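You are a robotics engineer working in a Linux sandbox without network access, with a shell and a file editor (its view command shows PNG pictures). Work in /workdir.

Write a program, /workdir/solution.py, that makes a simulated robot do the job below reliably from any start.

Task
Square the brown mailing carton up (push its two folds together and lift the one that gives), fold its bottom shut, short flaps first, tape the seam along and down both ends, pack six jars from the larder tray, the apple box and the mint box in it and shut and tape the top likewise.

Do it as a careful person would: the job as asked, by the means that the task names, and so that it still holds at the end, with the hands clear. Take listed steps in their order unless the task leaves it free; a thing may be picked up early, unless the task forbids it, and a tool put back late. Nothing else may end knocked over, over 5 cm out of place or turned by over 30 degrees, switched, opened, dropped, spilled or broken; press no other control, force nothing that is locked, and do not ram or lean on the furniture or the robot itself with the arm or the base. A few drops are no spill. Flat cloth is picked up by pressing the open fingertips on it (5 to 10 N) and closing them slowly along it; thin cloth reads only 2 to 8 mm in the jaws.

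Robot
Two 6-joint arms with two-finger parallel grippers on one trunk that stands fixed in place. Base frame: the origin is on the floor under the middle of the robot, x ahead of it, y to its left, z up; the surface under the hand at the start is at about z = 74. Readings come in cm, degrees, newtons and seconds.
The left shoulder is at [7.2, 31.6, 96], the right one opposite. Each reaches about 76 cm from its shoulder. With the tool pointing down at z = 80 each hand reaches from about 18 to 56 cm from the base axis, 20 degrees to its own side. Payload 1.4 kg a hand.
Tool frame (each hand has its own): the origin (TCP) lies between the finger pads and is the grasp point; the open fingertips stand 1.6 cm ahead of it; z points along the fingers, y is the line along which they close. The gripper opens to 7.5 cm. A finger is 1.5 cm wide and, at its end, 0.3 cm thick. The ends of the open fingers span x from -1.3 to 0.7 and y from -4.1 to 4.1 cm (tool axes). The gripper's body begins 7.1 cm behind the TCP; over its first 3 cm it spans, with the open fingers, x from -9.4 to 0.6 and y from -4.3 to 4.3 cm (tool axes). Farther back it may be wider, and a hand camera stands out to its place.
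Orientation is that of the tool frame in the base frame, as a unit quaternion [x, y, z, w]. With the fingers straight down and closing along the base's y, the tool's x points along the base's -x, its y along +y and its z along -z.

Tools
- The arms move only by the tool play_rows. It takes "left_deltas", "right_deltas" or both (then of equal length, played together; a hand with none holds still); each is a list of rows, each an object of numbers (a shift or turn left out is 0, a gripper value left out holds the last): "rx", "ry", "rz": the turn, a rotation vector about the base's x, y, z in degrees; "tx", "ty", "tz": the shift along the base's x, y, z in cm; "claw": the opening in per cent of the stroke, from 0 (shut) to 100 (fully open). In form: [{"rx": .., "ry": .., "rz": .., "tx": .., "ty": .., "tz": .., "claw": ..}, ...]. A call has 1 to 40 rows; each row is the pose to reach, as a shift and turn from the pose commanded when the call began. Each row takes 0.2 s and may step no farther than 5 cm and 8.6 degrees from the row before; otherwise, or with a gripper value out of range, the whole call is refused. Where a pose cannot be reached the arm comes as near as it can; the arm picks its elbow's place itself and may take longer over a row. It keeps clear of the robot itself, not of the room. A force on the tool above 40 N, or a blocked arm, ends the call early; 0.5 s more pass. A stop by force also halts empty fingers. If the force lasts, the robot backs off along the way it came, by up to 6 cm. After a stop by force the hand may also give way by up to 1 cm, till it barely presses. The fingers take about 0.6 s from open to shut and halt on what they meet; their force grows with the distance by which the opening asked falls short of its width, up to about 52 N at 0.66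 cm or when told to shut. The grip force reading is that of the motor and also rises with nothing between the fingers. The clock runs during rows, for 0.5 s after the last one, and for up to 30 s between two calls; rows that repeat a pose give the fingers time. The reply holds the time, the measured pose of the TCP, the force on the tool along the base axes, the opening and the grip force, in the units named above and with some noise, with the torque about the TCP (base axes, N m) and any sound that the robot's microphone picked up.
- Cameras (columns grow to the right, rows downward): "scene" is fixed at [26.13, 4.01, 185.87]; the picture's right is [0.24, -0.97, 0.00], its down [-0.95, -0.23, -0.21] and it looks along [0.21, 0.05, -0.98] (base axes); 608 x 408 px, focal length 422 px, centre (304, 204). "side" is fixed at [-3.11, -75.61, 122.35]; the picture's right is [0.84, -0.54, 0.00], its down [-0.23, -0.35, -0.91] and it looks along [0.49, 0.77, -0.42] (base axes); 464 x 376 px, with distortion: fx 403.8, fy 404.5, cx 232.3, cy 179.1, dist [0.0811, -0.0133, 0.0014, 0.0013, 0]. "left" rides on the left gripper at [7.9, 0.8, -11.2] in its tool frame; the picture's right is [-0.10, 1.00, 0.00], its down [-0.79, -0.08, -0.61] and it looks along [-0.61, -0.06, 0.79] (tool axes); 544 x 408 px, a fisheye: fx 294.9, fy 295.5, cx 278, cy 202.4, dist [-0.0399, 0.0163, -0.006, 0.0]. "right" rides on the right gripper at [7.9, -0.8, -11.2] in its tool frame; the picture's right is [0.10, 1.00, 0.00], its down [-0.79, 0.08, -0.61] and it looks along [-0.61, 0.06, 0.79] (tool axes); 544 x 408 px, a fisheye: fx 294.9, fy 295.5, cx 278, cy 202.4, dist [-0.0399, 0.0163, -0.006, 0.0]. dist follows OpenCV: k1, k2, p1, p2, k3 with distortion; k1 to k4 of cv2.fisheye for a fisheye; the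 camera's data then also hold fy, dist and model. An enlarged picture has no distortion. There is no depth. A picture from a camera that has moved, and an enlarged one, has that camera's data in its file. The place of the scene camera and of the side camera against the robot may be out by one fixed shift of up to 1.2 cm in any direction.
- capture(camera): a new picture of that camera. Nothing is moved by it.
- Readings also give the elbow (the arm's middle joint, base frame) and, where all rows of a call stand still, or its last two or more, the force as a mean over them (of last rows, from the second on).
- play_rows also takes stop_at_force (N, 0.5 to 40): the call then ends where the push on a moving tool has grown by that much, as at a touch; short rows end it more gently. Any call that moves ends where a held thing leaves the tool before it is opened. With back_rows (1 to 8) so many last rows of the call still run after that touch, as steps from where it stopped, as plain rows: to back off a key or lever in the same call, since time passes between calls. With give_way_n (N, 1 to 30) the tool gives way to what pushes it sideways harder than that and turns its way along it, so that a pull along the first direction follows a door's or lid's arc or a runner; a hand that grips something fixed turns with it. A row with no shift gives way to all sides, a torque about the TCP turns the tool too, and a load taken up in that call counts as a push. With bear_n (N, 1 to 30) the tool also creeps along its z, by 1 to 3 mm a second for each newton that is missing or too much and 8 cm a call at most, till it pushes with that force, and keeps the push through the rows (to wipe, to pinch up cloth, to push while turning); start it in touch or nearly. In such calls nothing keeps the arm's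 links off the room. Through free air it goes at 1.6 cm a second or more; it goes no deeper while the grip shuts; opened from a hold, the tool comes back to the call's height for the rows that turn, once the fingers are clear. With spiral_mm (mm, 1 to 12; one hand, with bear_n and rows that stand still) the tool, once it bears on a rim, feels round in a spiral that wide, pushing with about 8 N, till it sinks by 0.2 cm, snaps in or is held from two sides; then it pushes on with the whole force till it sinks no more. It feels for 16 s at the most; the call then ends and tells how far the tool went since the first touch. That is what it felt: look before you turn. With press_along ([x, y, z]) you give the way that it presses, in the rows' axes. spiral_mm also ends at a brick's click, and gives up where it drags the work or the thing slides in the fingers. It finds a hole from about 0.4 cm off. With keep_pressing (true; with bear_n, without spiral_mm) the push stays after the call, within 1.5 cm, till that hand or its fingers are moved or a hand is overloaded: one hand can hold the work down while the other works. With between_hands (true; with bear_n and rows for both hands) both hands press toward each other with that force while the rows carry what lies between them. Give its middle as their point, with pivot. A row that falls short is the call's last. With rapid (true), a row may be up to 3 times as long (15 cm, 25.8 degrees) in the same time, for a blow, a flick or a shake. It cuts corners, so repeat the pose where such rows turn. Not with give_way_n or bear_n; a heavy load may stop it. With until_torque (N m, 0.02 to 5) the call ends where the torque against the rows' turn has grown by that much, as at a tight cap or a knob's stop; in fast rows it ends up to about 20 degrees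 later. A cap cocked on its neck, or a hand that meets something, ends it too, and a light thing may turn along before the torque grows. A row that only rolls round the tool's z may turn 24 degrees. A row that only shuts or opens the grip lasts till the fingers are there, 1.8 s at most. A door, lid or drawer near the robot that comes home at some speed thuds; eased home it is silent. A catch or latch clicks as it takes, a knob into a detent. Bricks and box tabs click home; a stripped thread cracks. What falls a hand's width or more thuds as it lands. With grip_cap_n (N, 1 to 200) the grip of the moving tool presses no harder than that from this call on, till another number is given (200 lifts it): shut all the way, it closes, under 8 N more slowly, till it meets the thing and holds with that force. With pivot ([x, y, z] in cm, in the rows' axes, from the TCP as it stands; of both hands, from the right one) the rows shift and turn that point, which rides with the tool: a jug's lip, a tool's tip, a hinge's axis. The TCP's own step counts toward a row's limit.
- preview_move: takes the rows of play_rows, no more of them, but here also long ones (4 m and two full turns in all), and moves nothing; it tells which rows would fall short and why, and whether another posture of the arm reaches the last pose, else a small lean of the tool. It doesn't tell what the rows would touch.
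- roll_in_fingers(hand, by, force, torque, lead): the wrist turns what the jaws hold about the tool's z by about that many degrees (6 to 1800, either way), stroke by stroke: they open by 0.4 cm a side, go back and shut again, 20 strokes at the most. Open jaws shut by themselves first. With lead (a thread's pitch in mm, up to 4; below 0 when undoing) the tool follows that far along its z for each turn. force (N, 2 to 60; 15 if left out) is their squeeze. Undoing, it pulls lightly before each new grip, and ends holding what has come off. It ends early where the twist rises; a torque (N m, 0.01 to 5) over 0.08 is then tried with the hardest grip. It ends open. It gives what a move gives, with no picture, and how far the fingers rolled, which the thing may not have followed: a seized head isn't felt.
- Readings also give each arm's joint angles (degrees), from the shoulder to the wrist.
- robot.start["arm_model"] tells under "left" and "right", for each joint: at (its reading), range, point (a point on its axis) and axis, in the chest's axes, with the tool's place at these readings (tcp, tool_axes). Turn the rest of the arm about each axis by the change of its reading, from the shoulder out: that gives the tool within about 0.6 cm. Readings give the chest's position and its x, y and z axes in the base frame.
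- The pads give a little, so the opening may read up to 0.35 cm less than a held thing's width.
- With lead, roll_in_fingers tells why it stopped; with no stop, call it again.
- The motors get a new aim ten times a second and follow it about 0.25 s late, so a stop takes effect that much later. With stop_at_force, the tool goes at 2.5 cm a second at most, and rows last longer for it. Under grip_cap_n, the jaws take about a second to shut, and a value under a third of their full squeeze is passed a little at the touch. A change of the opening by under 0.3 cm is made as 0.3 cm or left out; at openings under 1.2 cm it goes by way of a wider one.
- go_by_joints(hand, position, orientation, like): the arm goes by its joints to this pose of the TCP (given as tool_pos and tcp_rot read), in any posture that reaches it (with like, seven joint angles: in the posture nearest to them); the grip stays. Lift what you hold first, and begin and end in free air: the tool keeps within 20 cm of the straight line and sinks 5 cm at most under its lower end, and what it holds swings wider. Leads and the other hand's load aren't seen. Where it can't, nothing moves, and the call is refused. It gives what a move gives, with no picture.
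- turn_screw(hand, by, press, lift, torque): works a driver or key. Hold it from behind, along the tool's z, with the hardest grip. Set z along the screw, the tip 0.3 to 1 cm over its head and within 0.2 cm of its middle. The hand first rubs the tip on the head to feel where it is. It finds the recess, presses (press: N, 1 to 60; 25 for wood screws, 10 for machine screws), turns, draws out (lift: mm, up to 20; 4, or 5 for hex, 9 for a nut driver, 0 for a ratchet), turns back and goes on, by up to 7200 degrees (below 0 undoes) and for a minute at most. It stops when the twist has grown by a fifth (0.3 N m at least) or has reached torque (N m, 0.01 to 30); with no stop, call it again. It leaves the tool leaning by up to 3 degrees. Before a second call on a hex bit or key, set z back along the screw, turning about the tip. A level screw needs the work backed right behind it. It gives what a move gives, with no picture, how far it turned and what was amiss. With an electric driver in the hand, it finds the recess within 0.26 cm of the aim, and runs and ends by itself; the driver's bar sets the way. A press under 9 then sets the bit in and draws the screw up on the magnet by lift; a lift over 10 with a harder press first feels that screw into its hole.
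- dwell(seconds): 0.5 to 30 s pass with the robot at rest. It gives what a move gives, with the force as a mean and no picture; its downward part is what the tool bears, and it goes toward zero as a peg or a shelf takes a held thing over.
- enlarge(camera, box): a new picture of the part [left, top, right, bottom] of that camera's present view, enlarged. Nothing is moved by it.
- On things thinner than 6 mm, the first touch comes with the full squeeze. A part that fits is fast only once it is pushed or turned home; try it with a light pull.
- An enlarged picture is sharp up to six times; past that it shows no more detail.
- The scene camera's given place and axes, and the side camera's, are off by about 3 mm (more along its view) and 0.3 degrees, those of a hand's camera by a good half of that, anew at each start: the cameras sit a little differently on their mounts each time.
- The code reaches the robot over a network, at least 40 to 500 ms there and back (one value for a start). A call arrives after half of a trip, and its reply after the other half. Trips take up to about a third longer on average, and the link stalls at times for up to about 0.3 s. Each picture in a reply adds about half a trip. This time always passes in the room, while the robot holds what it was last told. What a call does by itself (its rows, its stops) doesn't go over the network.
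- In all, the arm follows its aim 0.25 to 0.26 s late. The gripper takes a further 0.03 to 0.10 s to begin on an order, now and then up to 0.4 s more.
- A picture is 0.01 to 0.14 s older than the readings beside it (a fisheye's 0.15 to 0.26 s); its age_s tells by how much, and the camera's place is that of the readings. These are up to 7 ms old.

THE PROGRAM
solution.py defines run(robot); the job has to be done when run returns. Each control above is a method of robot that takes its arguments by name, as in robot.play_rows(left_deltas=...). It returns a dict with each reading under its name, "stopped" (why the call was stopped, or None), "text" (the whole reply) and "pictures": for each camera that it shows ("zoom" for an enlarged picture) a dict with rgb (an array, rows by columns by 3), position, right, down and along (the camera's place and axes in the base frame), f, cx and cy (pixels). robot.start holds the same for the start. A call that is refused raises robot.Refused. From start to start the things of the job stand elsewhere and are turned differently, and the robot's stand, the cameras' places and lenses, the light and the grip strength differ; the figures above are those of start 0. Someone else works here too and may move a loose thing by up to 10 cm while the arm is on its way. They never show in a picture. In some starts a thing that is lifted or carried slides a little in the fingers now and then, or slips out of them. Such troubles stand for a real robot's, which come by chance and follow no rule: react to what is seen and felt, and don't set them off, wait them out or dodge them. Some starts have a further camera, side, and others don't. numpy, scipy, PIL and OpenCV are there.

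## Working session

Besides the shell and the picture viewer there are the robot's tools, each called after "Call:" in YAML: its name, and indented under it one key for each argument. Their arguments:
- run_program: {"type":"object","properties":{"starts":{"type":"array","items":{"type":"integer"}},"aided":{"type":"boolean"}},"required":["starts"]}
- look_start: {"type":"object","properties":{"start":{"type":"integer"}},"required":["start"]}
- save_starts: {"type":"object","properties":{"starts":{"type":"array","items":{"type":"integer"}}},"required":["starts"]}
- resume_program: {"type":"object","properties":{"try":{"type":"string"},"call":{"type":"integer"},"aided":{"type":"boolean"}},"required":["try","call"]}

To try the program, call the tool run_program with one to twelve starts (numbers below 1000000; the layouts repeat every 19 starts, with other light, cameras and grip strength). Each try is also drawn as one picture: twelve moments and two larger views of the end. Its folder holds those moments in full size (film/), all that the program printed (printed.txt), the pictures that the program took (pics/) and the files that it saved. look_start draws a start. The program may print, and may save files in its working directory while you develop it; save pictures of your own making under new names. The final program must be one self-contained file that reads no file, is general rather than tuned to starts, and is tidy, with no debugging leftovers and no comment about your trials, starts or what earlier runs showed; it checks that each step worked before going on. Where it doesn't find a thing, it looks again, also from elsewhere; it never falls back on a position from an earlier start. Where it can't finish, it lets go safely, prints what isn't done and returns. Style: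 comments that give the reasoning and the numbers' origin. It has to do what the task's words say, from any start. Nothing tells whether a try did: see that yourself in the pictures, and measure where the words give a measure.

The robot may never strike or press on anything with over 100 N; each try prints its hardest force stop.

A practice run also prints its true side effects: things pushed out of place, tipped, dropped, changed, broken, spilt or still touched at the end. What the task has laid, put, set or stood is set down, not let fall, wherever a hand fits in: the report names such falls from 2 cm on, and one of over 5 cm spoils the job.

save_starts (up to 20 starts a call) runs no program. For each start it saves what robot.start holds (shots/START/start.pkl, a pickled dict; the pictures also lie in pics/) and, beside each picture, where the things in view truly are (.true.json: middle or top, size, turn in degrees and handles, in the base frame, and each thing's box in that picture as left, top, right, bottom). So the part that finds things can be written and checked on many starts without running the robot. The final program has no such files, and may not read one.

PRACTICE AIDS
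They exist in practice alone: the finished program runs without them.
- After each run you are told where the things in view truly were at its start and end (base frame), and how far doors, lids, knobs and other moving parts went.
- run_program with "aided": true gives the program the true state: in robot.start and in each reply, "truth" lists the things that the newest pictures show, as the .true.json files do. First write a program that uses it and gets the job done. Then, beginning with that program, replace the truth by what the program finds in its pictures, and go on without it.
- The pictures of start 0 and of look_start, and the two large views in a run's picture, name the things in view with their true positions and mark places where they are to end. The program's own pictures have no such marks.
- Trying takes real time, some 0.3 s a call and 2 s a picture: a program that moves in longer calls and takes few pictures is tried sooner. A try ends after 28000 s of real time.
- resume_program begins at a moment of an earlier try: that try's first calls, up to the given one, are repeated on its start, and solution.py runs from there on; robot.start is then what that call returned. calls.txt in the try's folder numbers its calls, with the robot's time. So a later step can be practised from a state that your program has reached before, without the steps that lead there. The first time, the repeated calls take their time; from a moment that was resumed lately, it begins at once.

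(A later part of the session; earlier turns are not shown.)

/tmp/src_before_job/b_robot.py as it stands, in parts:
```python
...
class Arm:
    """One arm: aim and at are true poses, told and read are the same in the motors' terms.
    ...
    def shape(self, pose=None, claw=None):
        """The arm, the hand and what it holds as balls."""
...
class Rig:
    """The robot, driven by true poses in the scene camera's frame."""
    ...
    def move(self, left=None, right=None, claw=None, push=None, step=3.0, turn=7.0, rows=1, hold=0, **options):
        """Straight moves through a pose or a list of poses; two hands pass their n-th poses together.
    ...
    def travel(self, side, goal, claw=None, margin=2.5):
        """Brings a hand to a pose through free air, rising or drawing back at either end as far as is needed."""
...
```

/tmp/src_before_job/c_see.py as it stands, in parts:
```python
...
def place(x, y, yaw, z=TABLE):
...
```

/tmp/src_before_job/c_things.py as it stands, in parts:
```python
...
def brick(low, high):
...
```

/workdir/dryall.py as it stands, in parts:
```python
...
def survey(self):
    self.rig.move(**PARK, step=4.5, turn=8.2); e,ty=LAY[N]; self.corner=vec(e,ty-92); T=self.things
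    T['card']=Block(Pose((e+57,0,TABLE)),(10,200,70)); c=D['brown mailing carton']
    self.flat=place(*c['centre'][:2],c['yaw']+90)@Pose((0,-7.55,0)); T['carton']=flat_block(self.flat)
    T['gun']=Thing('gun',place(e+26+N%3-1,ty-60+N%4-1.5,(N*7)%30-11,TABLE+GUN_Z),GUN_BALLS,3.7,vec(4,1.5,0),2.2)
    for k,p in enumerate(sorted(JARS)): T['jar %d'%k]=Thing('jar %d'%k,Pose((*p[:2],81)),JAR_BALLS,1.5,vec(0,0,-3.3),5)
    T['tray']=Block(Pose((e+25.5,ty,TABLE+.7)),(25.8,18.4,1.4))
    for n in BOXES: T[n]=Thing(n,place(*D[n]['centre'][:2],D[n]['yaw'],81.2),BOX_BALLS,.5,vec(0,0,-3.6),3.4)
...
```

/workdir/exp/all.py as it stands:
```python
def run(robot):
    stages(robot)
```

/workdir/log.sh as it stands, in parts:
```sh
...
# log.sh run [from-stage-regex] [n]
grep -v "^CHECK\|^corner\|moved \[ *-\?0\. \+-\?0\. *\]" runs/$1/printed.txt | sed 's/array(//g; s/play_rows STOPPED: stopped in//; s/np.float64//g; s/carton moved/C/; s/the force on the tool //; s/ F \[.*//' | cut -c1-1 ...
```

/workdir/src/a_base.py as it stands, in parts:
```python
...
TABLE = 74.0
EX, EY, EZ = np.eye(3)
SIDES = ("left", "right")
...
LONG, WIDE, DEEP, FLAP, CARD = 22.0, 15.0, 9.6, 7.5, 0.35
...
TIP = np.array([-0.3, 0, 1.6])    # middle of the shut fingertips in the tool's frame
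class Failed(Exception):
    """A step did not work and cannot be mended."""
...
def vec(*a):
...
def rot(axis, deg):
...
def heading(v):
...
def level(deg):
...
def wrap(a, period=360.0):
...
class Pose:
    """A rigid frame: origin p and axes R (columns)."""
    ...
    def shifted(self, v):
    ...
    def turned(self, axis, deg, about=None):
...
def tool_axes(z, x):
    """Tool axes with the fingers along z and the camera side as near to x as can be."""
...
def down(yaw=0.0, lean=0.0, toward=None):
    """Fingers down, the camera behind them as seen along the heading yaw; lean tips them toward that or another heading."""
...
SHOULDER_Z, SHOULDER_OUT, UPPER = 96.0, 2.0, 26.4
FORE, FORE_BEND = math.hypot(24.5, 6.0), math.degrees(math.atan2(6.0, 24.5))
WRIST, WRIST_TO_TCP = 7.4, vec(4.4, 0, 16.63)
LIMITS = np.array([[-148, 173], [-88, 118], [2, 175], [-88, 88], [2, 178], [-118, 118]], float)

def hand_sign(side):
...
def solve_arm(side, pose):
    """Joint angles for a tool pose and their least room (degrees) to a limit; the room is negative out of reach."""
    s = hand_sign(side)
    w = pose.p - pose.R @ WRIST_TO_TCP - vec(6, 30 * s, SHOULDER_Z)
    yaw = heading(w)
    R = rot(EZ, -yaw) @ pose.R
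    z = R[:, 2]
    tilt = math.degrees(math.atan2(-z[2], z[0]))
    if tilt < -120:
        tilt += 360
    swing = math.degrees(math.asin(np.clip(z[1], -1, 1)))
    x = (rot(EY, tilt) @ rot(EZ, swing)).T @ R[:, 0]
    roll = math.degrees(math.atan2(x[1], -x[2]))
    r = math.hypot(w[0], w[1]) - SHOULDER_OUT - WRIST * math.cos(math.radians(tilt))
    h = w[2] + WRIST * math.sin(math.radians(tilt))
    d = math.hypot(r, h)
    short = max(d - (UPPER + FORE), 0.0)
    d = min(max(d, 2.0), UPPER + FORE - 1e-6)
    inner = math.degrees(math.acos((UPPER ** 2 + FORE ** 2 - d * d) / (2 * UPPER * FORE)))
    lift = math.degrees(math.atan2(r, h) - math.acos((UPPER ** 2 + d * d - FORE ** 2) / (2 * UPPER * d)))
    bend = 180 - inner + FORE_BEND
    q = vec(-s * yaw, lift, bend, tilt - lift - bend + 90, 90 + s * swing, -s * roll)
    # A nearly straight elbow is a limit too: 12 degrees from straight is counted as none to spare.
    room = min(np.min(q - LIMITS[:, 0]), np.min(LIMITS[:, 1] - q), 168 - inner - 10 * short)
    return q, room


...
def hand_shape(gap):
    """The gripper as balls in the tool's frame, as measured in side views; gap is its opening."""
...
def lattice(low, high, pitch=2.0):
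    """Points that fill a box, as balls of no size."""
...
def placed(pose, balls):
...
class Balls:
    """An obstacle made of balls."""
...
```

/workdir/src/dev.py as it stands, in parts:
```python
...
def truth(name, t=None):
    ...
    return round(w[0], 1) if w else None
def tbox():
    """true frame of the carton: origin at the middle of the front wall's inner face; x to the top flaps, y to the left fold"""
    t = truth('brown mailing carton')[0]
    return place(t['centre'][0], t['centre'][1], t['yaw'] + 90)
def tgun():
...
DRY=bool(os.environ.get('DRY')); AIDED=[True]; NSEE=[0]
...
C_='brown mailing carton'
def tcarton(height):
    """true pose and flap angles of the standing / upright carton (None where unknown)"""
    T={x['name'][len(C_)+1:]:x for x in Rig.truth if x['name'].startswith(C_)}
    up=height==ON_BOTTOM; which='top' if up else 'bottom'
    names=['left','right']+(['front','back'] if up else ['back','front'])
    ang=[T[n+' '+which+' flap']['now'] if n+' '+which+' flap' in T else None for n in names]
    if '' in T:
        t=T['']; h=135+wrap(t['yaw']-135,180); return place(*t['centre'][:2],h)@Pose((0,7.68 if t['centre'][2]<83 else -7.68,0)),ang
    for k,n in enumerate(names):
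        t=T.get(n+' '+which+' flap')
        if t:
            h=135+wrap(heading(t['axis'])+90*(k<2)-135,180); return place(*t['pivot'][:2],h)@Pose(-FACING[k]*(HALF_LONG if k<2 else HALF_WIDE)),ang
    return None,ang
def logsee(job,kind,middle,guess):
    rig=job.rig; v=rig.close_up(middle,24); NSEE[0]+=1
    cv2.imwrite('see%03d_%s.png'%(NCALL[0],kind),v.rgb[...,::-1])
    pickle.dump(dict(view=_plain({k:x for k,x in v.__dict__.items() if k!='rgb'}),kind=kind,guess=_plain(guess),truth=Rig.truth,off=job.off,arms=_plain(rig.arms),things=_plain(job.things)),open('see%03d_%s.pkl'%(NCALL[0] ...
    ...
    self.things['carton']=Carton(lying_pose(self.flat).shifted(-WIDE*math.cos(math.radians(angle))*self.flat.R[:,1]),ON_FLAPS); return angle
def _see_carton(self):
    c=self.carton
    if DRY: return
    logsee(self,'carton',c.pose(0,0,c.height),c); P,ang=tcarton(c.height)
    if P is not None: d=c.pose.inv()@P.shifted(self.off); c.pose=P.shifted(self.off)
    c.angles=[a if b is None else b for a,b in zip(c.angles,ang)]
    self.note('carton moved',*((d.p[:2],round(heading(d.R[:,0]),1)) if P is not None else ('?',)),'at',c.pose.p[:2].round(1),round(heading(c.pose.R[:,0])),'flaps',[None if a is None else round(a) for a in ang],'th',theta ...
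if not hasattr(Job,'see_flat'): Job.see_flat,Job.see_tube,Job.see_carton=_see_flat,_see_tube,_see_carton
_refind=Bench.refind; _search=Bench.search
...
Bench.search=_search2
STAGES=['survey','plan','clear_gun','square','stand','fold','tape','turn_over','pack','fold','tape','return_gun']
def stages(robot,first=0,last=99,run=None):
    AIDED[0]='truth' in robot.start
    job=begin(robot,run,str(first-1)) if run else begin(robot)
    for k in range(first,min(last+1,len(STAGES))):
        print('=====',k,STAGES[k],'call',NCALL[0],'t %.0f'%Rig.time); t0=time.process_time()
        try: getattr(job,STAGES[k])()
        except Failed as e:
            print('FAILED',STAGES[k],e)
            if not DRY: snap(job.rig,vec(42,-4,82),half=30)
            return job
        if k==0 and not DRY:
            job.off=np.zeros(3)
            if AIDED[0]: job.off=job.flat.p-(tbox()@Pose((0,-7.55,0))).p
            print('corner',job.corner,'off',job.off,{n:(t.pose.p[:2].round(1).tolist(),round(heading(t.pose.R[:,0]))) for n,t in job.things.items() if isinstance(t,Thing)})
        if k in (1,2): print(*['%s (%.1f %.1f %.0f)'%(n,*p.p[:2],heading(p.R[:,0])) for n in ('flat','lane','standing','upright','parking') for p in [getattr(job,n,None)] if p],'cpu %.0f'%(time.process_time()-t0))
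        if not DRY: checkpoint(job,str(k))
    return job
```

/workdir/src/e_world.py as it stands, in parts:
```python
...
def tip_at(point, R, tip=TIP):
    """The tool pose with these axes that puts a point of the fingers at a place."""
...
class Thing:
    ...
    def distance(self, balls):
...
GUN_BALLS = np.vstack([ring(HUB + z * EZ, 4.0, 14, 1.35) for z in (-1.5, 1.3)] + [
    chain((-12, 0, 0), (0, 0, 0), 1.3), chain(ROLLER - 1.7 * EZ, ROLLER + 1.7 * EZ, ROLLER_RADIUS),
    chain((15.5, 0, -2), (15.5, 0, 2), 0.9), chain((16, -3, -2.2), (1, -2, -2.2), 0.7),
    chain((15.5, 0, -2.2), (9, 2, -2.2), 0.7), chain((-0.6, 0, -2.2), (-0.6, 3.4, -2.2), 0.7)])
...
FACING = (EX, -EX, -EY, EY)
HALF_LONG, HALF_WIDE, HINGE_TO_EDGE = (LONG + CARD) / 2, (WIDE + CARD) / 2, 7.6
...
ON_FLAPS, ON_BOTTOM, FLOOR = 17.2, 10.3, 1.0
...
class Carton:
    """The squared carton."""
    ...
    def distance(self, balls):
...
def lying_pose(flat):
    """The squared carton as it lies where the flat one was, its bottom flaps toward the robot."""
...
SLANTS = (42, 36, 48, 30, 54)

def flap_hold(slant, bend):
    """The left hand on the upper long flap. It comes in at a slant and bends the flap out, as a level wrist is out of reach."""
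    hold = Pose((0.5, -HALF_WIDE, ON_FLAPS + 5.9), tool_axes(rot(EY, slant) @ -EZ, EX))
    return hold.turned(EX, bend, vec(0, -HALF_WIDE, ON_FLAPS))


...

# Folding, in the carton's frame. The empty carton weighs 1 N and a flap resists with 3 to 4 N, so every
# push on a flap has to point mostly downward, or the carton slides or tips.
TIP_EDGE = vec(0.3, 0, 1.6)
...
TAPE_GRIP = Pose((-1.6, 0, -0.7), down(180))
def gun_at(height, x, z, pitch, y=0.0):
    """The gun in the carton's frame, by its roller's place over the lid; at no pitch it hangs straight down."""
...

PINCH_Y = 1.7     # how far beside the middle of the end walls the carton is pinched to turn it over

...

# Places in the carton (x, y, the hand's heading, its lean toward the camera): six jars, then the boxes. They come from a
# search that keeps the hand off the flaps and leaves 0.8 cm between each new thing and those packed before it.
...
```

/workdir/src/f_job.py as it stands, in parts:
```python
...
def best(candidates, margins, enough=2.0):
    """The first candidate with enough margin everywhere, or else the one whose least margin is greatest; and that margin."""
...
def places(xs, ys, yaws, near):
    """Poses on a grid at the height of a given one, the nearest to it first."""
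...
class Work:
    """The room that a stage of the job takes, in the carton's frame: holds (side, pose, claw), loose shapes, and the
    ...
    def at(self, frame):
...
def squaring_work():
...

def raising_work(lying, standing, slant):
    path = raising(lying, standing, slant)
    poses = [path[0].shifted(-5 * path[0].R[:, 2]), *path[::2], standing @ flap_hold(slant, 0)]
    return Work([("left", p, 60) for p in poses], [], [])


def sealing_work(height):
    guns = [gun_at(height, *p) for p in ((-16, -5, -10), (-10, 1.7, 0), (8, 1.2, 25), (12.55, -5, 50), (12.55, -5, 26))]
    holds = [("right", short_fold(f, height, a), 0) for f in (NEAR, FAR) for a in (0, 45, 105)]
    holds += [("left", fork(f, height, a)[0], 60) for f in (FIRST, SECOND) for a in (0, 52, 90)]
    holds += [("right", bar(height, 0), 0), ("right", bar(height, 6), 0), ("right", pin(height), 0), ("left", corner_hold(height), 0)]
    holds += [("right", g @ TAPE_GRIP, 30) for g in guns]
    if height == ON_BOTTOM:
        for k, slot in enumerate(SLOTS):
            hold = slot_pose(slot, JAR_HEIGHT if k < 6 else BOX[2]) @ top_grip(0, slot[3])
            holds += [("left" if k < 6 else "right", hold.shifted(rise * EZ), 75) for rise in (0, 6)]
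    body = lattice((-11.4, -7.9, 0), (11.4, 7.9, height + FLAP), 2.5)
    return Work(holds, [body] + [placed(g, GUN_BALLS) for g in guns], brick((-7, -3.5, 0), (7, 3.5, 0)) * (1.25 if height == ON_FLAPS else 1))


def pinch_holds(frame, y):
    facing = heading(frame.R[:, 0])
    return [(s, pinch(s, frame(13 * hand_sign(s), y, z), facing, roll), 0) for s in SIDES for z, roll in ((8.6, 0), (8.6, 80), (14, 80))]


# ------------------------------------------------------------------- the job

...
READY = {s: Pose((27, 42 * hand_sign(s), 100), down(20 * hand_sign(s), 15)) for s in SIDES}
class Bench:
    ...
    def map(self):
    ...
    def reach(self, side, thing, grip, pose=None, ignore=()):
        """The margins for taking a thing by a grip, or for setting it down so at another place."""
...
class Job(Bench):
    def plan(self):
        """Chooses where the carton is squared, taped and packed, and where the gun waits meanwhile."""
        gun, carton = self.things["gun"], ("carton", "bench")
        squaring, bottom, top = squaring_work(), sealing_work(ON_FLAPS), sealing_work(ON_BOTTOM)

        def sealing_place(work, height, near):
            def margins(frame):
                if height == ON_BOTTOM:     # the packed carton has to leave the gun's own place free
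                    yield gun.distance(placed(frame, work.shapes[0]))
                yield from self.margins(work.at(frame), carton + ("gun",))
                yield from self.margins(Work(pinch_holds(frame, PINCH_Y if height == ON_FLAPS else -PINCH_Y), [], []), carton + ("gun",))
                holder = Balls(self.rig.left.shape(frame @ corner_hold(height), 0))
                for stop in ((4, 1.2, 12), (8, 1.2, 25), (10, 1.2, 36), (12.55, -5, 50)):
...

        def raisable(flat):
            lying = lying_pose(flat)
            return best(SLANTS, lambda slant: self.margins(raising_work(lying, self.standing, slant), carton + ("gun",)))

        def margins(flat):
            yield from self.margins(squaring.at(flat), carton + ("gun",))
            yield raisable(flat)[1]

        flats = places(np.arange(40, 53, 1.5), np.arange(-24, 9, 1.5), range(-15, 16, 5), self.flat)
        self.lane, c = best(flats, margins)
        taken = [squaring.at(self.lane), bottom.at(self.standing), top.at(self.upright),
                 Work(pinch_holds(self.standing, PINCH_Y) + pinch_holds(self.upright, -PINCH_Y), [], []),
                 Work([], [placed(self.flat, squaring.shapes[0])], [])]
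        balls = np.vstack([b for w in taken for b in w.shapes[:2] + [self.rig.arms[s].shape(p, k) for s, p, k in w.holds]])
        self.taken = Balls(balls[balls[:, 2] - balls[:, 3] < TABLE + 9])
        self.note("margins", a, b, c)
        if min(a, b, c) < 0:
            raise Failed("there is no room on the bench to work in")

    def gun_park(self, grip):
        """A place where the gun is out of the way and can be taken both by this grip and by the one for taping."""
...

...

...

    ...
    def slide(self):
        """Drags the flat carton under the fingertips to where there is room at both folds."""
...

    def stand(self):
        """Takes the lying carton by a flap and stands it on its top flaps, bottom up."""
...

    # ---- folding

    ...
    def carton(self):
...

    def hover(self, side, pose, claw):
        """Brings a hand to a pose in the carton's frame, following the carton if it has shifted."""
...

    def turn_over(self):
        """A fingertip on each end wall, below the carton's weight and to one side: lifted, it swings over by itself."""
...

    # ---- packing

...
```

```bash
cd /workdir && cat off.py; cat > k.py <<'E'
exec(open('/workdir/off.py').read())
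with open('/workdir/runs/055_start19/states.pkl','rb') as f:
    while True:
        try: n,arms,T=pickle.load(f)
        except EOFError: break
        if n in (93,174):
            print(n)
            for x in T:
                if x['name'].startswith(C_): print('  ',{k:v for k,v in x.items() if k not in('box',)})
E
python3 k.py | sed 's/brown mailing carton/C/' | cut -c1-260
```

```text
import glob,pickle
for f in sorted(glob.glob('/workdir/src/[a-z]_*.py'))+['/workdir/src/dev.py']: exec(open(f).read())
np.set_printoptions(precision=2, suppress=True, linewidth=200)
def mkview(d):
    v=View.__new__(View); v.__dict__.update(d); v.pose=Pose(*d['pose']); return v
def save(name, v):
    cv2.imwrite(name, cv2.cvtColor(v.rgb if isinstance(v, View) else v, cv2.COLOR_RGB2BGR))
def loadpic(path):
    import json
    d=json.load(open(path+'.json')); d['rgb']=cv2.cvtColor(cv2.imread(path+'.png'),cv2.COLOR_BGR2RGB); return View(d)
def ortho(v,z,x0,x1,y0,y1,res):
    X,Y=np.meshgrid(np.arange(x1,x0,-res),np.arange(y1,y0,-res),indexing='ij')
    P=np.stack([X,Y,np.full_like(X,z)],-1)
    px=v.pixel(P).astype(np.float32)
    ok=(((P-v.pose.p)@v.pose.R)[...,2]>1)&(px[...,0]>=0)&(px[...,1]>=0)&(px[...,0]<v.rgb.shape[1]-1)&(px[...,1]<v.rgb.shape[0]-1)
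    return cv2.remap(v.rgb,px[...,0],px[...,1],cv2.INTER_LINEAR)*ok[...,None].astype(np.uint8),ok
def mkbench(d):
    b=BenchMap.__new__(BenchMap); b.__dict__.update(d); b.pose=Pose(*d['pose']); b.points=grid(Pose((0,0,TABLE)),b.XS,b.YS,b.RES); return b
def benches():
    import json
    for f in sorted(glob.glob('/workdir/runs/005*/data.pkl'))+sorted(glob.glob('/workdir/runs/004*/data.pkl')):
        s=int(f.split('start')[1].split('/')[0]); D=pickle.load(open(f,'rb'))
        b=mkbench(D['map']) if 'map' in D else BenchMap([mkview(t) for t in D['tiles']])
        yield s,b,json.load(open(f'/workdir/shots/{s%19}/pics/000_scene.true.json'))['things']
93
   {'name': 'C', 'centre': [40.9, 3.2, 74.2], 'size': [22.0, 9.6, 0.4], 'yaw': -83.0, 'tilt': 0, 'foot_top_z': [74.0, 74.3]}
   {'name': 'C inside', 'top': [36.7, 2.7, 81.8], 'size': [20.8, 13.8], 'yaw': -83.0}
   {'name': 'C back bottom flap', 'centre': [32.3, 2.5, 89.5], 'handles': [[29.7, -1.4, 89.5]], 'moves': 'turns', 'axis': [0.12, -0.99, 0.0], 'pivot': [36.1, 2.9, 89.5], 'now': 0.0, 'shut_open': [90.0, 0.0]}
   {'name': 'C back wall', 'centre': [40.9, 3.5, 89.5], 'moves': 'turns', 'axis': [-0.99, -0.12, 0.0], 'pivot': [42.1, -7.4, 89.3], 'now': 88.9, 'shut_open': [90.0, 0.0]}
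   {'name': 'C left bottom flap', 'centre': [31.4, 13.5, 81.9], 'handles': [[28.4, 13.2, 84.3]], 'moves': 'turns', 'axis': [0.0, 0.02, 1.0], 'pivot': [35.2, 13.9, 81.9], 'now': 0.0, 'shut_open': [90.0, 0.0]}
   {'name': 'C right bottom flap', 'centre': [34.0, -8.7, 81.9], 'handles': [[31.0, -9.1, 79.5]], 'moves': 'turns', 'axis': [0.0, -0.02, -1.0], 'pivot': [37.8, -8.3, 81.9], 'now': -0.0, 'shut_open': [90.0, 0.0]}
   {'name': 'C front bottom flap', 'centre': [32.3, 2.2, 74.2], 'handles': [[28.9, 5.4, 74.2]], 'moves': 'turns', 'axis': [-0.12, 0.99, 0.0], 'pivot': [36.1, 2.6, 74.2], 'now': 0.3, 'shut_open': [90.0, 0.0]}
   {'name': 'C left wall', 'centre': [39.6, 14.4, 81.9], 'moves': 'turns', 'axis': [-0.99, -0.12, 0.0], 'pivot': [39.6, 14.4, 89.4], 'now': 91.1, 'shut_open': [90.0, 0.0]}
174
   {'name': 'C', 'centre': [36.1, -10.8, 86.4], 'size': [22.0, 9.6, 0.4], 'yaw': -47.0, 'tilt': 90, 'foot_top_z': [81.6, 91.2]}
   {'name': 'C inside', 'top': [41.8, -5.6, 90.6], 'size': [20.8, 13.8], 'yaw': -47.0}
   {'name': 'C front top flap', 'centre': [36.2, -10.8, 77.8], 'handles': [[36.2, -10.8, 74.8]], 'moves': 'turns', 'axis': [0.68, -0.73, 0.0], 'pivot': [36.1, -10.8, 81.6], 'now': 0.1, 'shut_open': [90.0, 0.0]}
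   {'name': 'C right wall', 'centre': [49.6, -13.9, 86.4], 'moves': 'turns', 'axis': [0.0, 0.0, 1.0], 'pivot': [43.8, -18.7, 86.4], 'now': 88.1, 'shut_open': [90.0, 0.0]}
   {'name': 'C right top flap', 'centre': [49.5, -13.9, 78.2], 'handles': [[49.5, -13.9, 75.2]], 'moves': 'turns', 'axis': [0.75, 0.66, 0.0], 'pivot': [49.5, -13.9, 82.0], 'now': -0.0, 'shut_open': [90.0, 0.0]}
   {'name': 'C front bottom flap', 'centre': [38.9, -8.2, 91.2], 'handles': [[38.7, -3.5, 91.2]], 'moves': 'turns', 'axis': [-0.68, 0.73, 0.0], 'pivot': [36.1, -10.8, 91.2], 'now': 90.3, 'shut_open': [90.0, 0.0]}
```

```bash
cd /workdir && python3 - <<'E'
import re
p='src/a_base.py'; s=open(p).read()
s=s.replace('''    short = max(d - (UPPER + FORE), 0.0)
    d = min(max(d, 2.0), UPPER + FORE - 1e-6)
''','''    short = max(d - REACH, 0.0)
    d = min(max(d, 2.0), REACH)
''')
s=s.replace('''LIMITS = np.array([[-148, 173], [-88, 118], [2, 175],''','''# A straight elbow may snap over to its other side and stay there, so it is always kept bent by 8 degrees.
REACH = math.sqrt(UPPER ** 2 + FORE ** 2 + 2 * UPPER * FORE * math.cos(math.radians(8)))
LIMITS = np.array([[-148, 173], [-88, 118], [FORE_BEND + 6, 175],''')
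open(p,'w').write(s)
E
cat > k.py <<'E'
exec(open('/workdir/off.py').read())
ST=[place(42,-7,126),place(44,-7,118),place(41.6,-6,130),place(43,-5,128)]
def hold(side,pt,facing,off,lean,roll):
    R=down(facing+(180 if side=='left' else 0)+off,lean)@rot(EZ,roll)
    return tip_at(pt,R,vec(0,0,1.6))
for side in SIDES:
    s=hand_sign(side); out=[]
    for off in range(-60,61,10):
      for lean in range(40,81,5):
        for roll in range(-180,180,15):
            P=hold(side,vec(0,0,0),0,off,lean,roll); n=s*EX
            inc=math.degrees(math.asin(P.R[:,0]@n))
            B=placed(P,hand_shape(0.0)); m=B[:,:3]@n-B[:,3]; far=np.linalg.norm(B[:,:3],axis=1)>2.5
            cl=(m[far]/np.linalg.norm(B[far,:3],axis=1)).min(); low=(B[:,2]-B[:,3]).min()
            if cl<0.1 or low<-8.5: continue
            room=min(solve_arm(side,hold(side,F(11.35*s,4,z),heading(F.R[:,0]),off,lean,roll))[1] for F in ST for z in (10.8,17.5))
            if room>8: out.append((round(room),off,lean,roll,round(inc),round(cl,2),round(low,1),round(math.degrees(math.acos(-P.R[:,2]@n)))))
    out.sort(reverse=True); print(side,len(out)); print(*[o for o in out if abs(o[4])>=20][:14],sep='\n')
E
python3 k.py | sed 's/np.float64//g'
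```

```text
left 461
(26, -20, 60, -90, 20, (0.13), (-0.1), 36)
(25, 50, 65, -45, -20, (0.18), (-1.7), 54)
(24, -20, 65, -75, 26, (0.11), (-0.3), 32)
(24, -20, 65, -90, 20, (0.16), (-0.1), 32)
(24, -20, 60, 15, 21, (0.12), (-1.8), 36)
(23, 40, 60, -60, -21, (0.25), (-0.3), 48)
(23, 20, 60, -15, 21, (0.12), (-1.8), 36)
(23, -10, 60, -60, 23, (0.13), (-0.3), 31)
(23, -30, 75, -15, 20, (0.15), (-6.1), 33)
(22, 50, 70, -45, -23, (0.18), (-3.1), 53)
(22, 10, 60, -15, 26, (0.11), (-1.8), 31)
(22, -10, 60, 15, 26, (0.11), (-1.8), 31)
(22, -20, 70, -45, 28, (0.13), (-3.1), 28)
(22, -20, 70, -60, 27, (0.13), (-1.6), 28)
right 98
(26, -40, 55, 165, -36, (0.11), (-3.8), 51)
(25, -40, 60, 165, -32, (0.17), (-4.8), 48)
(24, -40, 60, 150, -41, (0.11), (-4.3), 48)
(24, -40, 60, -180, -23, (0.24), (-4.8), 48)
(24, -50, 65, 45, -20, (0.18), (-1.7), 54)
(23, -40, 65, 165, -29, (0.22), (-5.7), 46)
(23, -40, 55, -180, -26, (0.18), (-3.8), 51)
(22, -40, 65, 150, -37, (0.17), (-5.2), 46)
(22, -40, 50, -180, -29, (0.11), (-2.8), 54)
(21, -40, 65, 135, -43, (0.13), (-4.5), 46)
(21, -40, 55, 75, -30, (0.15), (-0.2), 51)
(21, -40, 55, 60, -20, (0.23), (-0.3), 51)
(21, -40, 50, 75, -30, (0.11), (-0.2), 54)
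(20, -40, 60, 90, -40, (0.12), (-0.1), 48)
```

```bash
cd /workdir && python3 - <<'E'
p='src/e_world.py'; s=open(p).read()
a=s.index('def flap_hold('); b=s.index('# Folding, in the carton')
s=s[:a]+'''def flap_hold(height, slant, bend):
    """The left hand on the upper long flap. It comes in at a slant and bends the flap out, as a level wrist is out of reach."""
    hold = Pose((0.5, -HALF_WIDE, height + 5.9), tool_axes(rot(EY, slant) @ -EZ, EX))
    return hold.turned(EX, bend, vec(0, -HALF_WIDE, height))


def raising(lying, standing, height, slant):
    """The left hand's way from the lying carton to the standing one, which keeps 2 cm above the bench."""
    tall = height + HINGE_TO_EDGE
    middle, hull = vec(0, 0, tall / 2), brick((-11, -7.85, 0), (11, 7.85, tall))
    turn, path = heading(standing.R[:, 0]) - heading(lying.R[:, 0]), []
    for t in np.linspace(0, 1, 13):
        R = rot(EZ, t * turn) @ lying.R @ rot(EX, 90 * t)
        pose = tip_at((1 - t) * lying(middle) + t * standing(middle), R, middle)
        path.append(pose.shifted((TABLE + 2 * min(1, 8 * t) - pose(hull)[:, 2].min()) * EZ) @ flap_hold(height, slant, 18 - 8 * t))
    return path


'''+s[b:]
open(p,'w').write(s)
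E
cat > k.py <<'E'
exec(open('/workdir/off.py').read())
def hold(side,pt,facing,off,lean,roll):
    R=down(facing+(180 if side=='left' else 0)+off,lean)@rot(EZ,roll)
    return tip_at(pt,R,vec(0,0,1.6))
U=place(39.5,-1.5,118)
O=dict(left=(-20,60,-90),right=(-40,55,65))
for h in (95,105,115,125):
  print('heading',h)
  for x in (36,40,44,48,52):
    row=[]
    for y in (-12,-8,-4,0,4):
        F=place(x,y,h); L=F@Pose((0,-7.1,7.85),np.column_stack([EX,-EZ,EY]))
        r=[min(solve_arm(s,hold(s,F(11.35*hand_sign(s),0,z),h,*O[s]))[1] for z in (11.85,17.5)) for s in SIDES]
        rs=[]
        for sl in SLANTS+(60,):
            P=raising(L,U,ON_BOTTOM,sl); P=[P[0].shifted(-5*P[0].R[:,2]),*P,U@flap_hold(ON_BOTTOM,sl,0)]
            rs.append((round(min(solve_arm('left',p)[1] for p in P)),sl))
        row.append('%3d %3d %3d/%d'%(*r,*max(rs)))
    print(x,' | '.join(row))
E
python3 k.py | sed 's/np.float64//g'
```

```text
heading 95
36  29  35  36/42 |  28  31  33/36 |  28  28  29/30 |  22  28  21/30 |  12  29  12/30
40  28  38  41/36 |  28  40  35/30 |  24  38  30/30 |  15  37  21/30 |   6  39  12/30
44  28  39  42/36 |  23  42  35/36 |  15  46  31/30 |   6  47  22/30 |  -2  49  14/30
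48   9  39  41/36 |   8  43  37/36 |   0  46  34/30 |  -8  50  26/30 | -20  54  17/30
52 -35  40  42/36 | -34  43  37/36 | -35  46  35/30 | -38  50  30/30 | -43  54  23/30
heading 105
36  33  34  37/48 |  31  37  33/48 |  28  40  30/42 |  28  40  25/36 |  28  41  21/30
40  32  35  37/48 |  30  37  37/42 |  28  40  31/36 |  28  44  27/36 |  27  48  25/30
44  31  35  42/42 |  29  37  39/42 |  28  40  38/36 |  28  44  33/30 |  22  47  26/30
48  30  35  44/42 |  29  37  42/36 |  28  40  41/36 |  26  43  35/30 |  16  46  28/30
52  30  36  45/36 |  29  38  46/36 |  26  40  41/36 |  16  43  36/36 |   5  46  32/30
heading 115
36  40  33  32/54 |  37  34  32/54 |  33  36  29/54 |  30  39  27/48 |  28  42  22/42
40  39  33  38/54 |  36  34  34/54 |  32  36  33/48 |  29  38  28/42 |  28  41  25/42
44  38  33  38/54 |  35  34  38/48 |  32  36  35/48 |  29  38  34/42 |  28  41  30/36
48  37  28  42/48 |  34  34  40/48 |  31  36  38/42 |  29  38  37/42 |  28  40  35/36
52  35  13  46/48 |  33  22  41/42 |  31  28  43/42 |  29  30  39/36 |  28  30  39/36
heading 125
36  29  24  28/60 |  25  33  28/60 |  22  33  28/60 |  22  35  25/60 |  25  37  23/54
40  38  20  33/60 |  34  29  34/60 |  32  33  29/60 |  32  35  30/54 |  31  37  25/48
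44  47  12  38/60 |  43  22  33/60 |  39  31  34/54 |  35  35  31/54 |  31  36  32/48
48  46  -8  39/60 |  42   7  38/54 |  38  15  37/54 |  34  19  35/48 |  31  19  34/48
52  44 -45  41/54 |  40 -36  42/54 |  37 -29  38/48 |  34 -25  40/48 |  31 -24  37/42
```

```bash
cd /workdir && python3 - <<'E'
p='src/e_world.py'; s=open(p).read()
a=s.index('PINCH_Y = 1.7'); b=s.index('# Places in the carton')
s=s[:a]+'''# Where the standing carton's end walls are pinched to lay it down: level with its weight, and 4 cm beside it.
PINCH = vec(0, 4, 10.8)
PINCH_TIPS = dict(left=vec(-0.5, 0, 1.6), right=vec(0.6, 0, 1.6))
PINCH_LYING = PINCH[1] + HALF_WIDE + CARD / 2       # its height when the carton lies
PINCH_CLEAR = 17.5                                  # and when the carton's farthest corner swings 1.5 cm over the bench


def pinch(side, axis, apart=0.0):
    """One corner of a shut hand's tips on an end wall, so that the carton can swing round the axis frame's x."""
    R = down(160, 60) @ rot(EZ, -90) if side == "left" else down(-40, 55) @ rot(EZ, 65)
    return axis @ tip_at((HALF_LONG + CARD / 2 + apart) * hand_sign(side) * EX, R, PINCH_TIPS[side])


def beside_pinch(side, axis):
    pose = pinch(side, axis, 2)
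    return pose.shifted(3 * EZ - 5 * pose.R[:, 2])


def laid_down(spot):
    """The taped carton as it lies with its pinched places over this spot, its open flaps toward the robot."""
    return spot @ Pose((0, PINCH[2] - ON_BOTTOM - HINGE_TO_EDGE, HALF_WIDE + CARD / 2), np.column_stack([EX, -EZ, EY]))


'''+s[b:]
open(p,'w').write(s)

p='src/f_job.py'; s=open(p).read()
s=s.replace('''def raising_work(lying, standing, slant):
    path = raising(lying, standing, slant)
    poses = [path[0].shifted(-5 * path[0].R[:, 2]), *path[::2], standing @ flap_hold(slant, 0)]''','''def raising_work(lying, standing, height, slant):
    path = raising(lying, standing, height, slant)
    poses = [path[0].shifted(-5 * path[0].R[:, 2]), *path[::2], standing @ flap_hold(height, slant, 0)]''')
a=s.index('def pinch_holds('); b=s.index('# ------------------------------------------------------------------- the job')
s=s[:a]+'''def pinch_holds(axis):
    raised = Pose((*axis.p[:2], TABLE + PINCH_CLEAR), axis.R)
    return [(s, p, 0) for s in SIDES for p in (pinch(s, axis), pinch(s, raised), beside_pinch(s, axis))]


def laying_work():
    """In the frame of the spot over which the carton is laid down."""
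    return Work(pinch_holds(Pose((0, 0, PINCH_LYING))), [lattice((-11.4, -9, 0), (11.4, 15, 18), 2.5)], brick((-8, -6, 0), (8, 3, 0)))


'''+s[b:]
s=s.replace('''def pinch_holds(axis):
    raised = Pose((*axis.p[:2], TABLE + PINCH_CLEAR), axis.R)
''','''def pinch_holds(axis):
    raised = Pose((*axis.p[:2], PINCH_CLEAR))
''')
s=s.replace('''    if height == ON_BOTTOM:
        for k, slot''','''    if height == ON_FLAPS:
        holds += pinch_holds(Pose(PINCH))
    else:
        for k, slot''')
s=s.replace('''                yield from self.margins(Work(pinch_holds(frame, PINCH_Y if height == ON_FLAPS else -PINCH_Y), [], []), carton + ("gun",))
''','')
s=s.replace('''        def raisable(flat):
            lying = lying_pose(flat)
            return best(SLANTS, lambda slant: self.margins(raising_work(lying, self.standing, slant), carton + ("gun",)))

        def margins(flat):
            yield from self.margins(squaring.at(flat), carton + ("gun",))
            yield raisable(flat)[1]

        flats = places(np.arange(40, 53, 1.5), np.arange(-24, 9, 1.5), range(-15, 16, 5), self.flat)
        self.lane, c = best(flats, margins)
        taken = [squaring.at(self.lane), bottom.at(self.standing), top.at(self.upright),
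                 Work(pinch_holds(self.standing, PINCH_Y) + pinch_holds(self.upright, -PINCH_Y), [], []),
                 Work([], [placed(self.flat, squaring.shapes[0])], [])]''','''        def lane_margins(flat):
            yield from self.margins(squaring.at(flat), carton + ("gun",))
            yield self.slant_for(lying_pose(flat), self.standing, ON_FLAPS, ("gun",))[1]

        def spot_margins(spot):
            yield from self.margins(laying.at(spot), carton + ("gun",))
            yield self.slant_for(laid_down(spot), self.upright, ON_BOTTOM, ("gun",))[1]

        self.lane, c = best(places(np.arange(40, 53, 1.5), np.arange(-24, 9, 1.5), range(-15, 16, 5), self.flat), lane_margins)
        self.spot, d = best(places(np.arange(38, 53, 2), np.arange(-14, 5, 2), range(100, 126, 5), place(42, -6, 115)), spot_margins)
        taken = [squaring.at(self.lane), bottom.at(self.standing), laying.at(self.spot), top.at(self.upright),
                 Work([], [placed(self.flat, squaring.shapes[0])], [])]''')
s=s.replace('''squaring, bottom, top = squaring_work(), sealing_work(ON_FLAPS), sealing_work(ON_BOTTOM)''','''squaring, bottom, laying, top = squaring_work(), sealing_work(ON_FLAPS), laying_work(), sealing_work(ON_BOTTOM)''')
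s=s.replace('''        self.note("margins", a, b, c)
        if min(a, b, c) < 0:''','''        self.note("margins", a, b, c, d)
        if min(a, b, c, d) < 0:''')
s=s.replace('''    def gun_park(self, grip):''','''    def slant_for(self, lying, standing, height, ignore=()):
        """The slant at which the left hand can best raise the carton, and its margin."""
        return best(SLANTS, lambda s: self.margins(raising_work(lying, standing, height, s), ("carton", "bench", *ignore)))

    def gun_park(self, grip):''')
a=s.index('    def stand(self):'); b=s.index('    # ---- folding')
s=s[:a]+'''    def stand(self, goal):
        """Takes the lying carton by the upper one of the flaps that face the robot and stands it up, these flaps on top."""
        rig, arm, height = self.rig, self.rig.left, self.carton.height
        arm.contact = TIP
        for _ in range(3):
            slant, _ = self.slant_for(self.carton.pose, goal, height)
            hold = flap_hold(height, slant, 18)
            self.hover("left", hold.shifted(-5 * hold.R[:, 2]), 100)
            lying = self.carton.pose
            grip = lying @ hold
            rig.move(left=grip, step=1.5)
            rig.move(left=grip, claw=0, hold=4, grip_cap_n=20)
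            if 0.1 < arm.gap < 1:
                break
            rig.move(left=grip, claw=100, hold=2)
            rig.move(left=grip.shifted(-5 * grip.R[:, 2]))
        else:
            raise Failed("cannot get hold of the carton's flap")
        rig.move(left=raising(lying, goal, height, slant), step=1.5, turn=5)
        end = goal @ flap_hold(height, slant, 0)
        rig.move(left=end, step=0.5, turn=3)
        rig.move(left=end, claw=50, hold=2, grip_cap_n=200)
        rig.move(left=end.shifted(-5 * end.R[:, 2]))
        self.carton.pose = goal
        rig.travel("left", READY["left"])
        self.see_carton()

'''+s[b:]
a=s.index('    def turn_over(self):'); b=s.index('    # ---- packing')
s=s[:a]+'''    def lay_down(self):
        """A fingertip on each end wall, to one side of the carton's weight: lifted, it swings onto its side by itself."""
        rig = self.rig
        for side in SIDES:
            rig.arms[side].contact = PINCH_TIPS[side]
            self.hover(side, beside_pinch(side, Pose(PINCH)), 0)

        def hands(*axes, apart=0.0):
            return {s: [pinch(s, axis, apart) for axis in axes] for s in SIDES}

        def squeeze(axis):
            return {s: -7 * hand_sign(s) * axis.R[:, 0] for s in SIDES}

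        first = self.carton.pose @ Pose(PINCH)
        rig.move(**hands(first, apart=1.5))
        rig.move(**hands(first), step=0.6)
        rig.move(**hands(first), push=squeeze(first), rows=4, hold=1)
        rig.move(**hands(first.shifted((PINCH_CLEAR - PINCH[2]) * EZ)), step=1)
        # If it hangs short of level, the flaps' edge lands first: the hands go forward as they sink, so that it need not slide.
        high, *sinking, last = (self.spot @ Pose((0, y, z)) for y, z in ((3, PINCH_CLEAR), (3, 15.5), (-1, 12.8), (0, PINCH_LYING - 0.2)))
        rig.move(**hands(high), push=squeeze(high), step=1.2, turn=3, hold=3)
        rig.move(**hands(*sinking, last), step=0.8)
        rig.move(**hands(last, apart=0.3), push=0, rows=3)
        rig.move(**hands(last, apart=2))
        rig.move(**{s: beside_pinch(s, last) for s in SIDES})
        self.things["carton"] = Carton(laid_down(self.spot), ON_BOTTOM)
        for side in SIDES:
            rig.arms[side].contact = TIP
            rig.travel(side, READY[side])
        self.see_carton()

'''+s[b:]
s=s.replace('''                yield from self.margins(work.at(frame), carton + ("gun",))
''','''                yield from self.margins(work.at(frame), carton + ("gun",))
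''')
open(p,'w').write(s)

p='src/dev.py'; s=open(p).read()
a=s.index('def tcarton('); b=s.index('def logsee')
s=s[:a]+'''def tparts(T=None): return {x['name'][len(C_)+1:]:x for x in (Rig.truth if T is None else T) if x['name'].startswith(C_)}
def tcarton(c,T=None,off=np.zeros(3)):
    """true pose (fitted to the truth's centres and hinges), flap angles (None where unknown) and misfit of a carton"""
    T=tparts(T); up=c.height==ON_BOTTOM; which,other=('top','bottom') if up else ('bottom','top')
    names=['left','right']+(['front','back'] if up else ['back','front'])
    ang=[T[n+' '+which+' flap']['now'] if n+' '+which+' flap' in T else None for n in names]
    th=[x['now'] if 'back' not in k else 180-x['now'] for k,x in T.items() if 'wall' in k]; th=[x['now'] if 'left' not in k else 180-x['now'] for k,x in T.items() if 'wall' in k]
    skew=(90-th[0]) if th else 0.0; pts=[]; dirs=[]
    for k,n in enumerate(names):
        b=FACING[k]*(HALF_LONG if k<2 else HALF_WIDE)+(k>=2)*HALF_WIDE*math.sin(math.radians(skew))*(-EX if n=='back' else EX)*1.0
        for key,f,z in ((n+' '+which+' flap','pivot',c.height-.4*(k<2)),(n+' '+other+' flap','pivot',c.height-DEEP+.4*(k<2)),(n+' wall' if n!='front' else '','centre',c.height-DEEP/2)):
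            if key in T:
                pts.append((b+z*EZ,np.array(T[key][f])+off))
                if k>=2 and f=='pivot': dirs.append(heading(T[key]['axis']))
    if '' in T: dirs.append(T['']['yaw'] if abs(c.pose.R[2,2])>.5 else T['']['yaw'])
    if not pts: return None,ang,skew,0
    A,B=map(np.array,zip(*pts)); h0=heading(c.pose.R[:,0])
    def res(v):
        P=c.pose.shifted(vec(v[0],v[1],0)).turned(EZ,v[2]); return np.r_[(P(A)-B).ravel(),[wrap(h0+v[2]-d,180)/5 for d in dirs[:1] if abs(wrap(h0-d,180))<40],v[2]*.001]
    r=optimize.least_squares(res,np.zeros(3)); v=r.x
    return c.pose.shifted(vec(v[0],v[1],0)).turned(EZ,v[2]),ang,skew,float(np.abs(r.fun).max())
'''+s[b:]
a=s.index('def _see_carton('); b=s.index("if not hasattr(Job,'see_flat')")
s=s[:a]+'''def _see_carton(self):
    c=self.carton
    if DRY: return
    logsee(self,'carton',c.pose(0,0,c.height),c); P,ang,skew,bad=tcarton(c,None,self.off)
    if P is not None: d=c.pose.R.T@(P.p-c.pose.p); dh=heading(P.R[:,0])-heading(c.pose.R[:,0]); c.pose=P
    c.angles=[a if b is None else b for a,b in zip(c.angles,ang)]
    self.note('carton moved',*((d.round(1),round(dh,1)) if P is not None else ('?',)),'at',c.pose.p[:2].round(1),round(heading(c.pose.R[:,0])),'flaps',[None if a is None else round(a) for a in ang],'skew %.0f fit %.1f'%(skew,bad),'F',self.rig.left.force.round(0),self.rig.right.force.round(0))
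'''+s[b:]
s=s.replace("""STAGES=['survey','plan','clear_gun','square','stand','fold','tape','turn_over','pack','fold','tape','return_gun']""","""Job.stand1=lambda s:s.stand(s.standing)
Job.turn_over=lambda s:(s.lay_down(),s.stand(s.upright))
STAGES=['survey','plan','clear_gun','square','stand1','fold','tape','turn_over','pack','fold','tape','return_gun']""")
s=s.replace("""            if AIDED[0]: job.off=job.flat.p-(tbox()@Pose((0,-7.55,0))).p""","""            if AIDED[0]: job.off=job.flat.p-(tbox(robot.start['truth']+list(LAST.values()))@Pose((0,-7.55,0))).p""")
s=s.replace("""def tbox():
    \"\"\"true frame of the carton: origin at the middle of the front wall's inner face; x to the top flaps, y to the left fold\"\"\"
    t = truth('brown mailing carton')[0]
    return""","""def tbox(T=None):
    \"\"\"true frame of the carton: origin at the middle of the front wall's inner face; x to the top flaps, y to the left fold\"\"\"
    P = tparts(T)
    if '' not in P:
        for n, s in (('front bottom flap', 1), ('front top flap', -1)):
            if n in P: return place(*P[n]['pivot'][:2], wrap(heading(P[n]['axis']) + 90, 180)) @ Pose((4.8 * s, 0, 0))
        for n, s in (('back bottom flap', 1), ('back top flap', -1)):
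            if n in P and P[n]['pivot'][2] < 76: return place(*P[n]['pivot'][:2], wrap(heading(P[n]['axis']) + 90, 180)) @ Pose((4.8 * s, 15.1, 0))
    t = P.get('') or LAST['brown mailing carton']
    return""")
s=s.replace("for n in ('flat','lane','standing','upright','parking')","for n in ('flat','lane','standing','spot','upright','parking')")
open(p,'w').write(s)
E
./build.sh exp/all.py && for n in 0 9; do python3 dryall.py $n v | grep -v "roller\|packed" | head -40; done
```

```text
LAYOUT 0 (19, 36.5) time 696 calls 313
===== 0 survey call 0 t 0
===== 1 plan call 1 t 0
[1] 0s margins 2.98 2.27 2.07 7.37
flat (41.4 6.1 3) lane (41.5 -1.5 10) standing (42.0 -7.0 126) spot (42.0 -6.0 115) upright (38.0 -2.0 126) cpu 2
===== 2 clear_gun call 1 t 0
[6] 0s gun park 2.23
flat (41.4 6.1 3) lane (41.5 -1.5 10) standing (42.0 -7.0 126) spot (42.0 -6.0 115) upright (38.0 -2.0 126) parking (28.0 -42.0 60) cpu 1
===== 3 square call 11 t 0
[30] 0s shrunk {'left': np.float64(-0.2015528239262352), 'right': np.float64(-0.20109717803525484)} 32.58 2.62
===== 4 stand1 call 43 t 0
===== 5 fold call 51 t 0
===== 6 tape call 78 t 0
===== 7 turn_over call 112 t 0
===== 8 pack call 133 t 0
[224] 0s nearer [ 50.  -37.4  81.2] 1.75
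===== 9 fold call 241 t 0
===== 10 tape call 268 t 0
===== 11 return_gun call 302 t 0
LAYOUT 9 (34, 31.5) time 763 calls 352
===== 0 survey call 0 t 0
===== 1 plan call 1 t 0
[1] 0s margins 2.03 1.28 2.43 2.44
flat (49.1 1.2 -23) lane (47.5 -6.0 -15) standing (44.0 -7.0 118) spot (42.0 -6.0 110) upright (42.0 0.0 122) cpu 8
===== 2 clear_gun call 1 t 0
[6] 0s gun park 2.47
flat (49.1 1.2 -23) lane (47.5 -6.0 -15) standing (44.0 -7.0 118) spot (42.0 -6.0 110) upright (42.0 0.0 122) parking (38.0 -46.0 60) cpu 0
===== 3 square call 11 t 0
[30] 0s shrunk {'left': np.float64(-0.2008551504888061), 'right': np.float64(-0.20129401898351773)} 32.07 2.63
===== 4 stand1 call 43 t 0
===== 5 fold call 51 t 0
===== 6 tape call 78 t 0
  LIMIT [98] go:1725 <tape:1757 {('r', 'arm'): -2.3}
  LIMIT [99] go:1725 <settle:1735 {('r', 'arm'): -0.7}
  LIMIT [100] go:1725 <tape:1759 {('r', 'arm'): -0.7}
  LIMIT [101] go:1725 <tape:1761 {('r', 'arm'): -0.9}
  LIMIT [103] go:1725 <tape:1767 {('r', 'arm'): -0.2}
===== 7 turn_over call 112 t 0
===== 8 pack call 133 t 0
[162] 0s nearer [58.  27.3 81. ] 1.65
  LIMIT [163] let_go:1386 <put:1397 {('l', 'tray'): -0.2}
[184] 0s nearer [56.  35.7 81. ] 2.5
  LIMIT [185] let_go:1386 <put:1397 {('l', 'tray'): -0.2}
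[206] 0s nearer [58.  27.3 81. ] 2.5
  LIMIT [207] let_go:1386 <put:1397 {('l', 'tray'): -0.2}
[228] 0s nearer [56.  35.7 81. ] 2.17
  LIMIT [229] let_go:1386 <put:1397 {('l', 'tray'): -0.2}
[263] 0s nearer [ 56.  -40.9  81.2] 2.16
===== 9 fold call 280 t 0
===== 10 tape call 307 t 0
===== 11 return_gun call 341 t 0
```

```bash
cd /workdir && cat > k.py <<'E'
exec(open('/workdir/off.py').read())
S=pickle.load(open('/workdir/shots/0/start.pkl','rb'))
L,R=Arm('left',S),Arm('right',S)
STOPS=((-3,1.2,5),(4,1.2,12),(8,1.2,25),(10.1,1.2,36),(12.2,1.5,44),(13.1,.6,48),(13.1,-1,50),(12.55,-5.1,50),(12.55,-5.1,34),(16,-5,30))
def ch(h,x,way,lean,yaw): return tip_at(vec(x,-5.8,h+.25),rot(level(way),-lean)@down(yaw),TIP_EDGE)
F=[(place(*p),h) for p,h in (((42,-7,126),ON_FLAPS),((44,-7,118),ON_FLAPS),((45,-7,124),ON_FLAPS),((42,-6,130),ON_FLAPS),((39,-2,118),ON_BOTTOM),((38,-2,126),ON_BOTTOM),((42,0,122),ON_BOTTOM))]
G=[]
for f,h in F:
    b=[]
    for st in STOPS:
        t=f@gun_at(h,*st); b+= [placed(t,GUN_BALLS),R.shape(t@TAPE_GRIP,30)]
    b=np.vstack(b); G.append(Balls(b))
def ev(c):
    o=[]
    for (f,h),g in zip(F,G):
        p=f@ch(h,*c); r=L.room(p)
        if r<3: return None
        o.append((round(g.distance(L.shape(p,0)),1),round(r)))
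    return o
print(ev((9,230,50,185)))
out=[]
for x in (9,6,3):
  for way in range(170,290,15):
    for lean in (30,40,50,60,68):
      for yaw in range(95,290,15):
        o=ev((x,way,lean,yaw))
        if o: out.append((min(min(a,b/4) for a,b in o),(x,way,lean,yaw),o))
out.sort(reverse=True); print(*out[:14],sep='\n')
E
time python3 k.py | sed 's/np.float64//g'
```

```text
[((1.2), 40), ((-3.6), 23), ((-0.7), 34), ((2.5), 41), ((1.1), 38), ((1.9), 39), ((1.1), 38)]
((-0.7), (9, 245, 68, 275), [((-0.5), 30), ((-0.7), 24), ((-0.5), 27), ((-0.5), 32), ((-0.5), 21), ((-0.5), 25), ((-0.5), 21)])
((-0.7), (9, 245, 68, 260), [((-0.6), 30), ((-0.7), 24), ((-0.6), 28), ((-0.6), 32), ((-0.6), 21), ((-0.6), 25), ((-0.6), 21)])
((-0.8), (9, 245, 68, 245), [((-0.6), 30), ((-0.8), 24), ((-0.6), 28), ((-0.6), 32), ((-0.6), 21), ((-0.6), 26), ((-0.6), 22)])
((-1.0), (9, 245, 68, 230), [((0.6), 31), ((-1.0), 24), ((0.6), 28), ((0.6), 33), ((0.6), 22), ((0.6), 26), ((0.6), 22)])
((-1.1), (9, 245, 60, 275), [((-1.1), 36), ((-1.1), 31), ((-1.1), 34), ((-1.1), 38), ((-1.1), 29), ((-1.1), 32), ((-1.1), 29)])
((-1.1), (9, 245, 60, 260), [((-1.1), 36), ((-1.1), 31), ((-1.1), 34), ((-1.1), 38), ((-1.1), 29), ((-1.1), 32), ((-1.1), 29)])
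((-1.2), (9, 245, 60, 245), [((-1.0), 36), ((-1.2), 31), ((-1.0), 35), ((-1.0), 39), ((-1.0), 29), ((-1.0), 33), ((-1.0), 30)])
((-1.5), (9, 245, 68, 215), [((1.7), 31), ((-1.5), 25), ((0.5), 29), ((2.4), 34), ((0.7), 22), ((2.4), 27), ((0.5), 22)])
((-1.5), (9, 245, 60, 230), [((-0.5), 37), ((-1.5), 32), ((-0.5), 35), ((-0.5), 39), ((-0.5), 30), ((-0.5), 33), ((-0.5), 30)])
((-1.5), (9, 230, 68, 125), [((1.4), 23), ((-1.5), 20), ((0.1), 21), ((1.7), 25), ((1.5), 7), ((1.7), 21), ((1.2), 8)])
((-1.7), (9, 245, 68, 185), [((0.9), 33), ((-1.7), 26), ((-0.2), 30), ((1.9), 36), ((0.1), 23), ((1.6), 28), ((-0.1), 23)])
((-1.7), (9, 230, 68, 200), [((2.4), 22), ((-1.7), 20), ((0.6), 21), ((3.0), 23), ((-1.3), 20), ((0.8), 20), ((-1.2), 20)])
((-1.7), (9, 230, 50, 275), [((1.2), 39), ((-1.7), 26), ((0.6), 38), ((1.2), 39), ((-0.4), 38), ((0.9), 38), ((-0.4), 38)])
((-1.8), (9, 245, 68, 200), [((1.5), 32), ((-1.8), 25), ((0.3), 29), ((2.4), 35), ((0.3), 22), ((2.3), 27), ((0.1), 23)])
real	0m13.576s
user	0m9.944s
sys	0m3.825s
```

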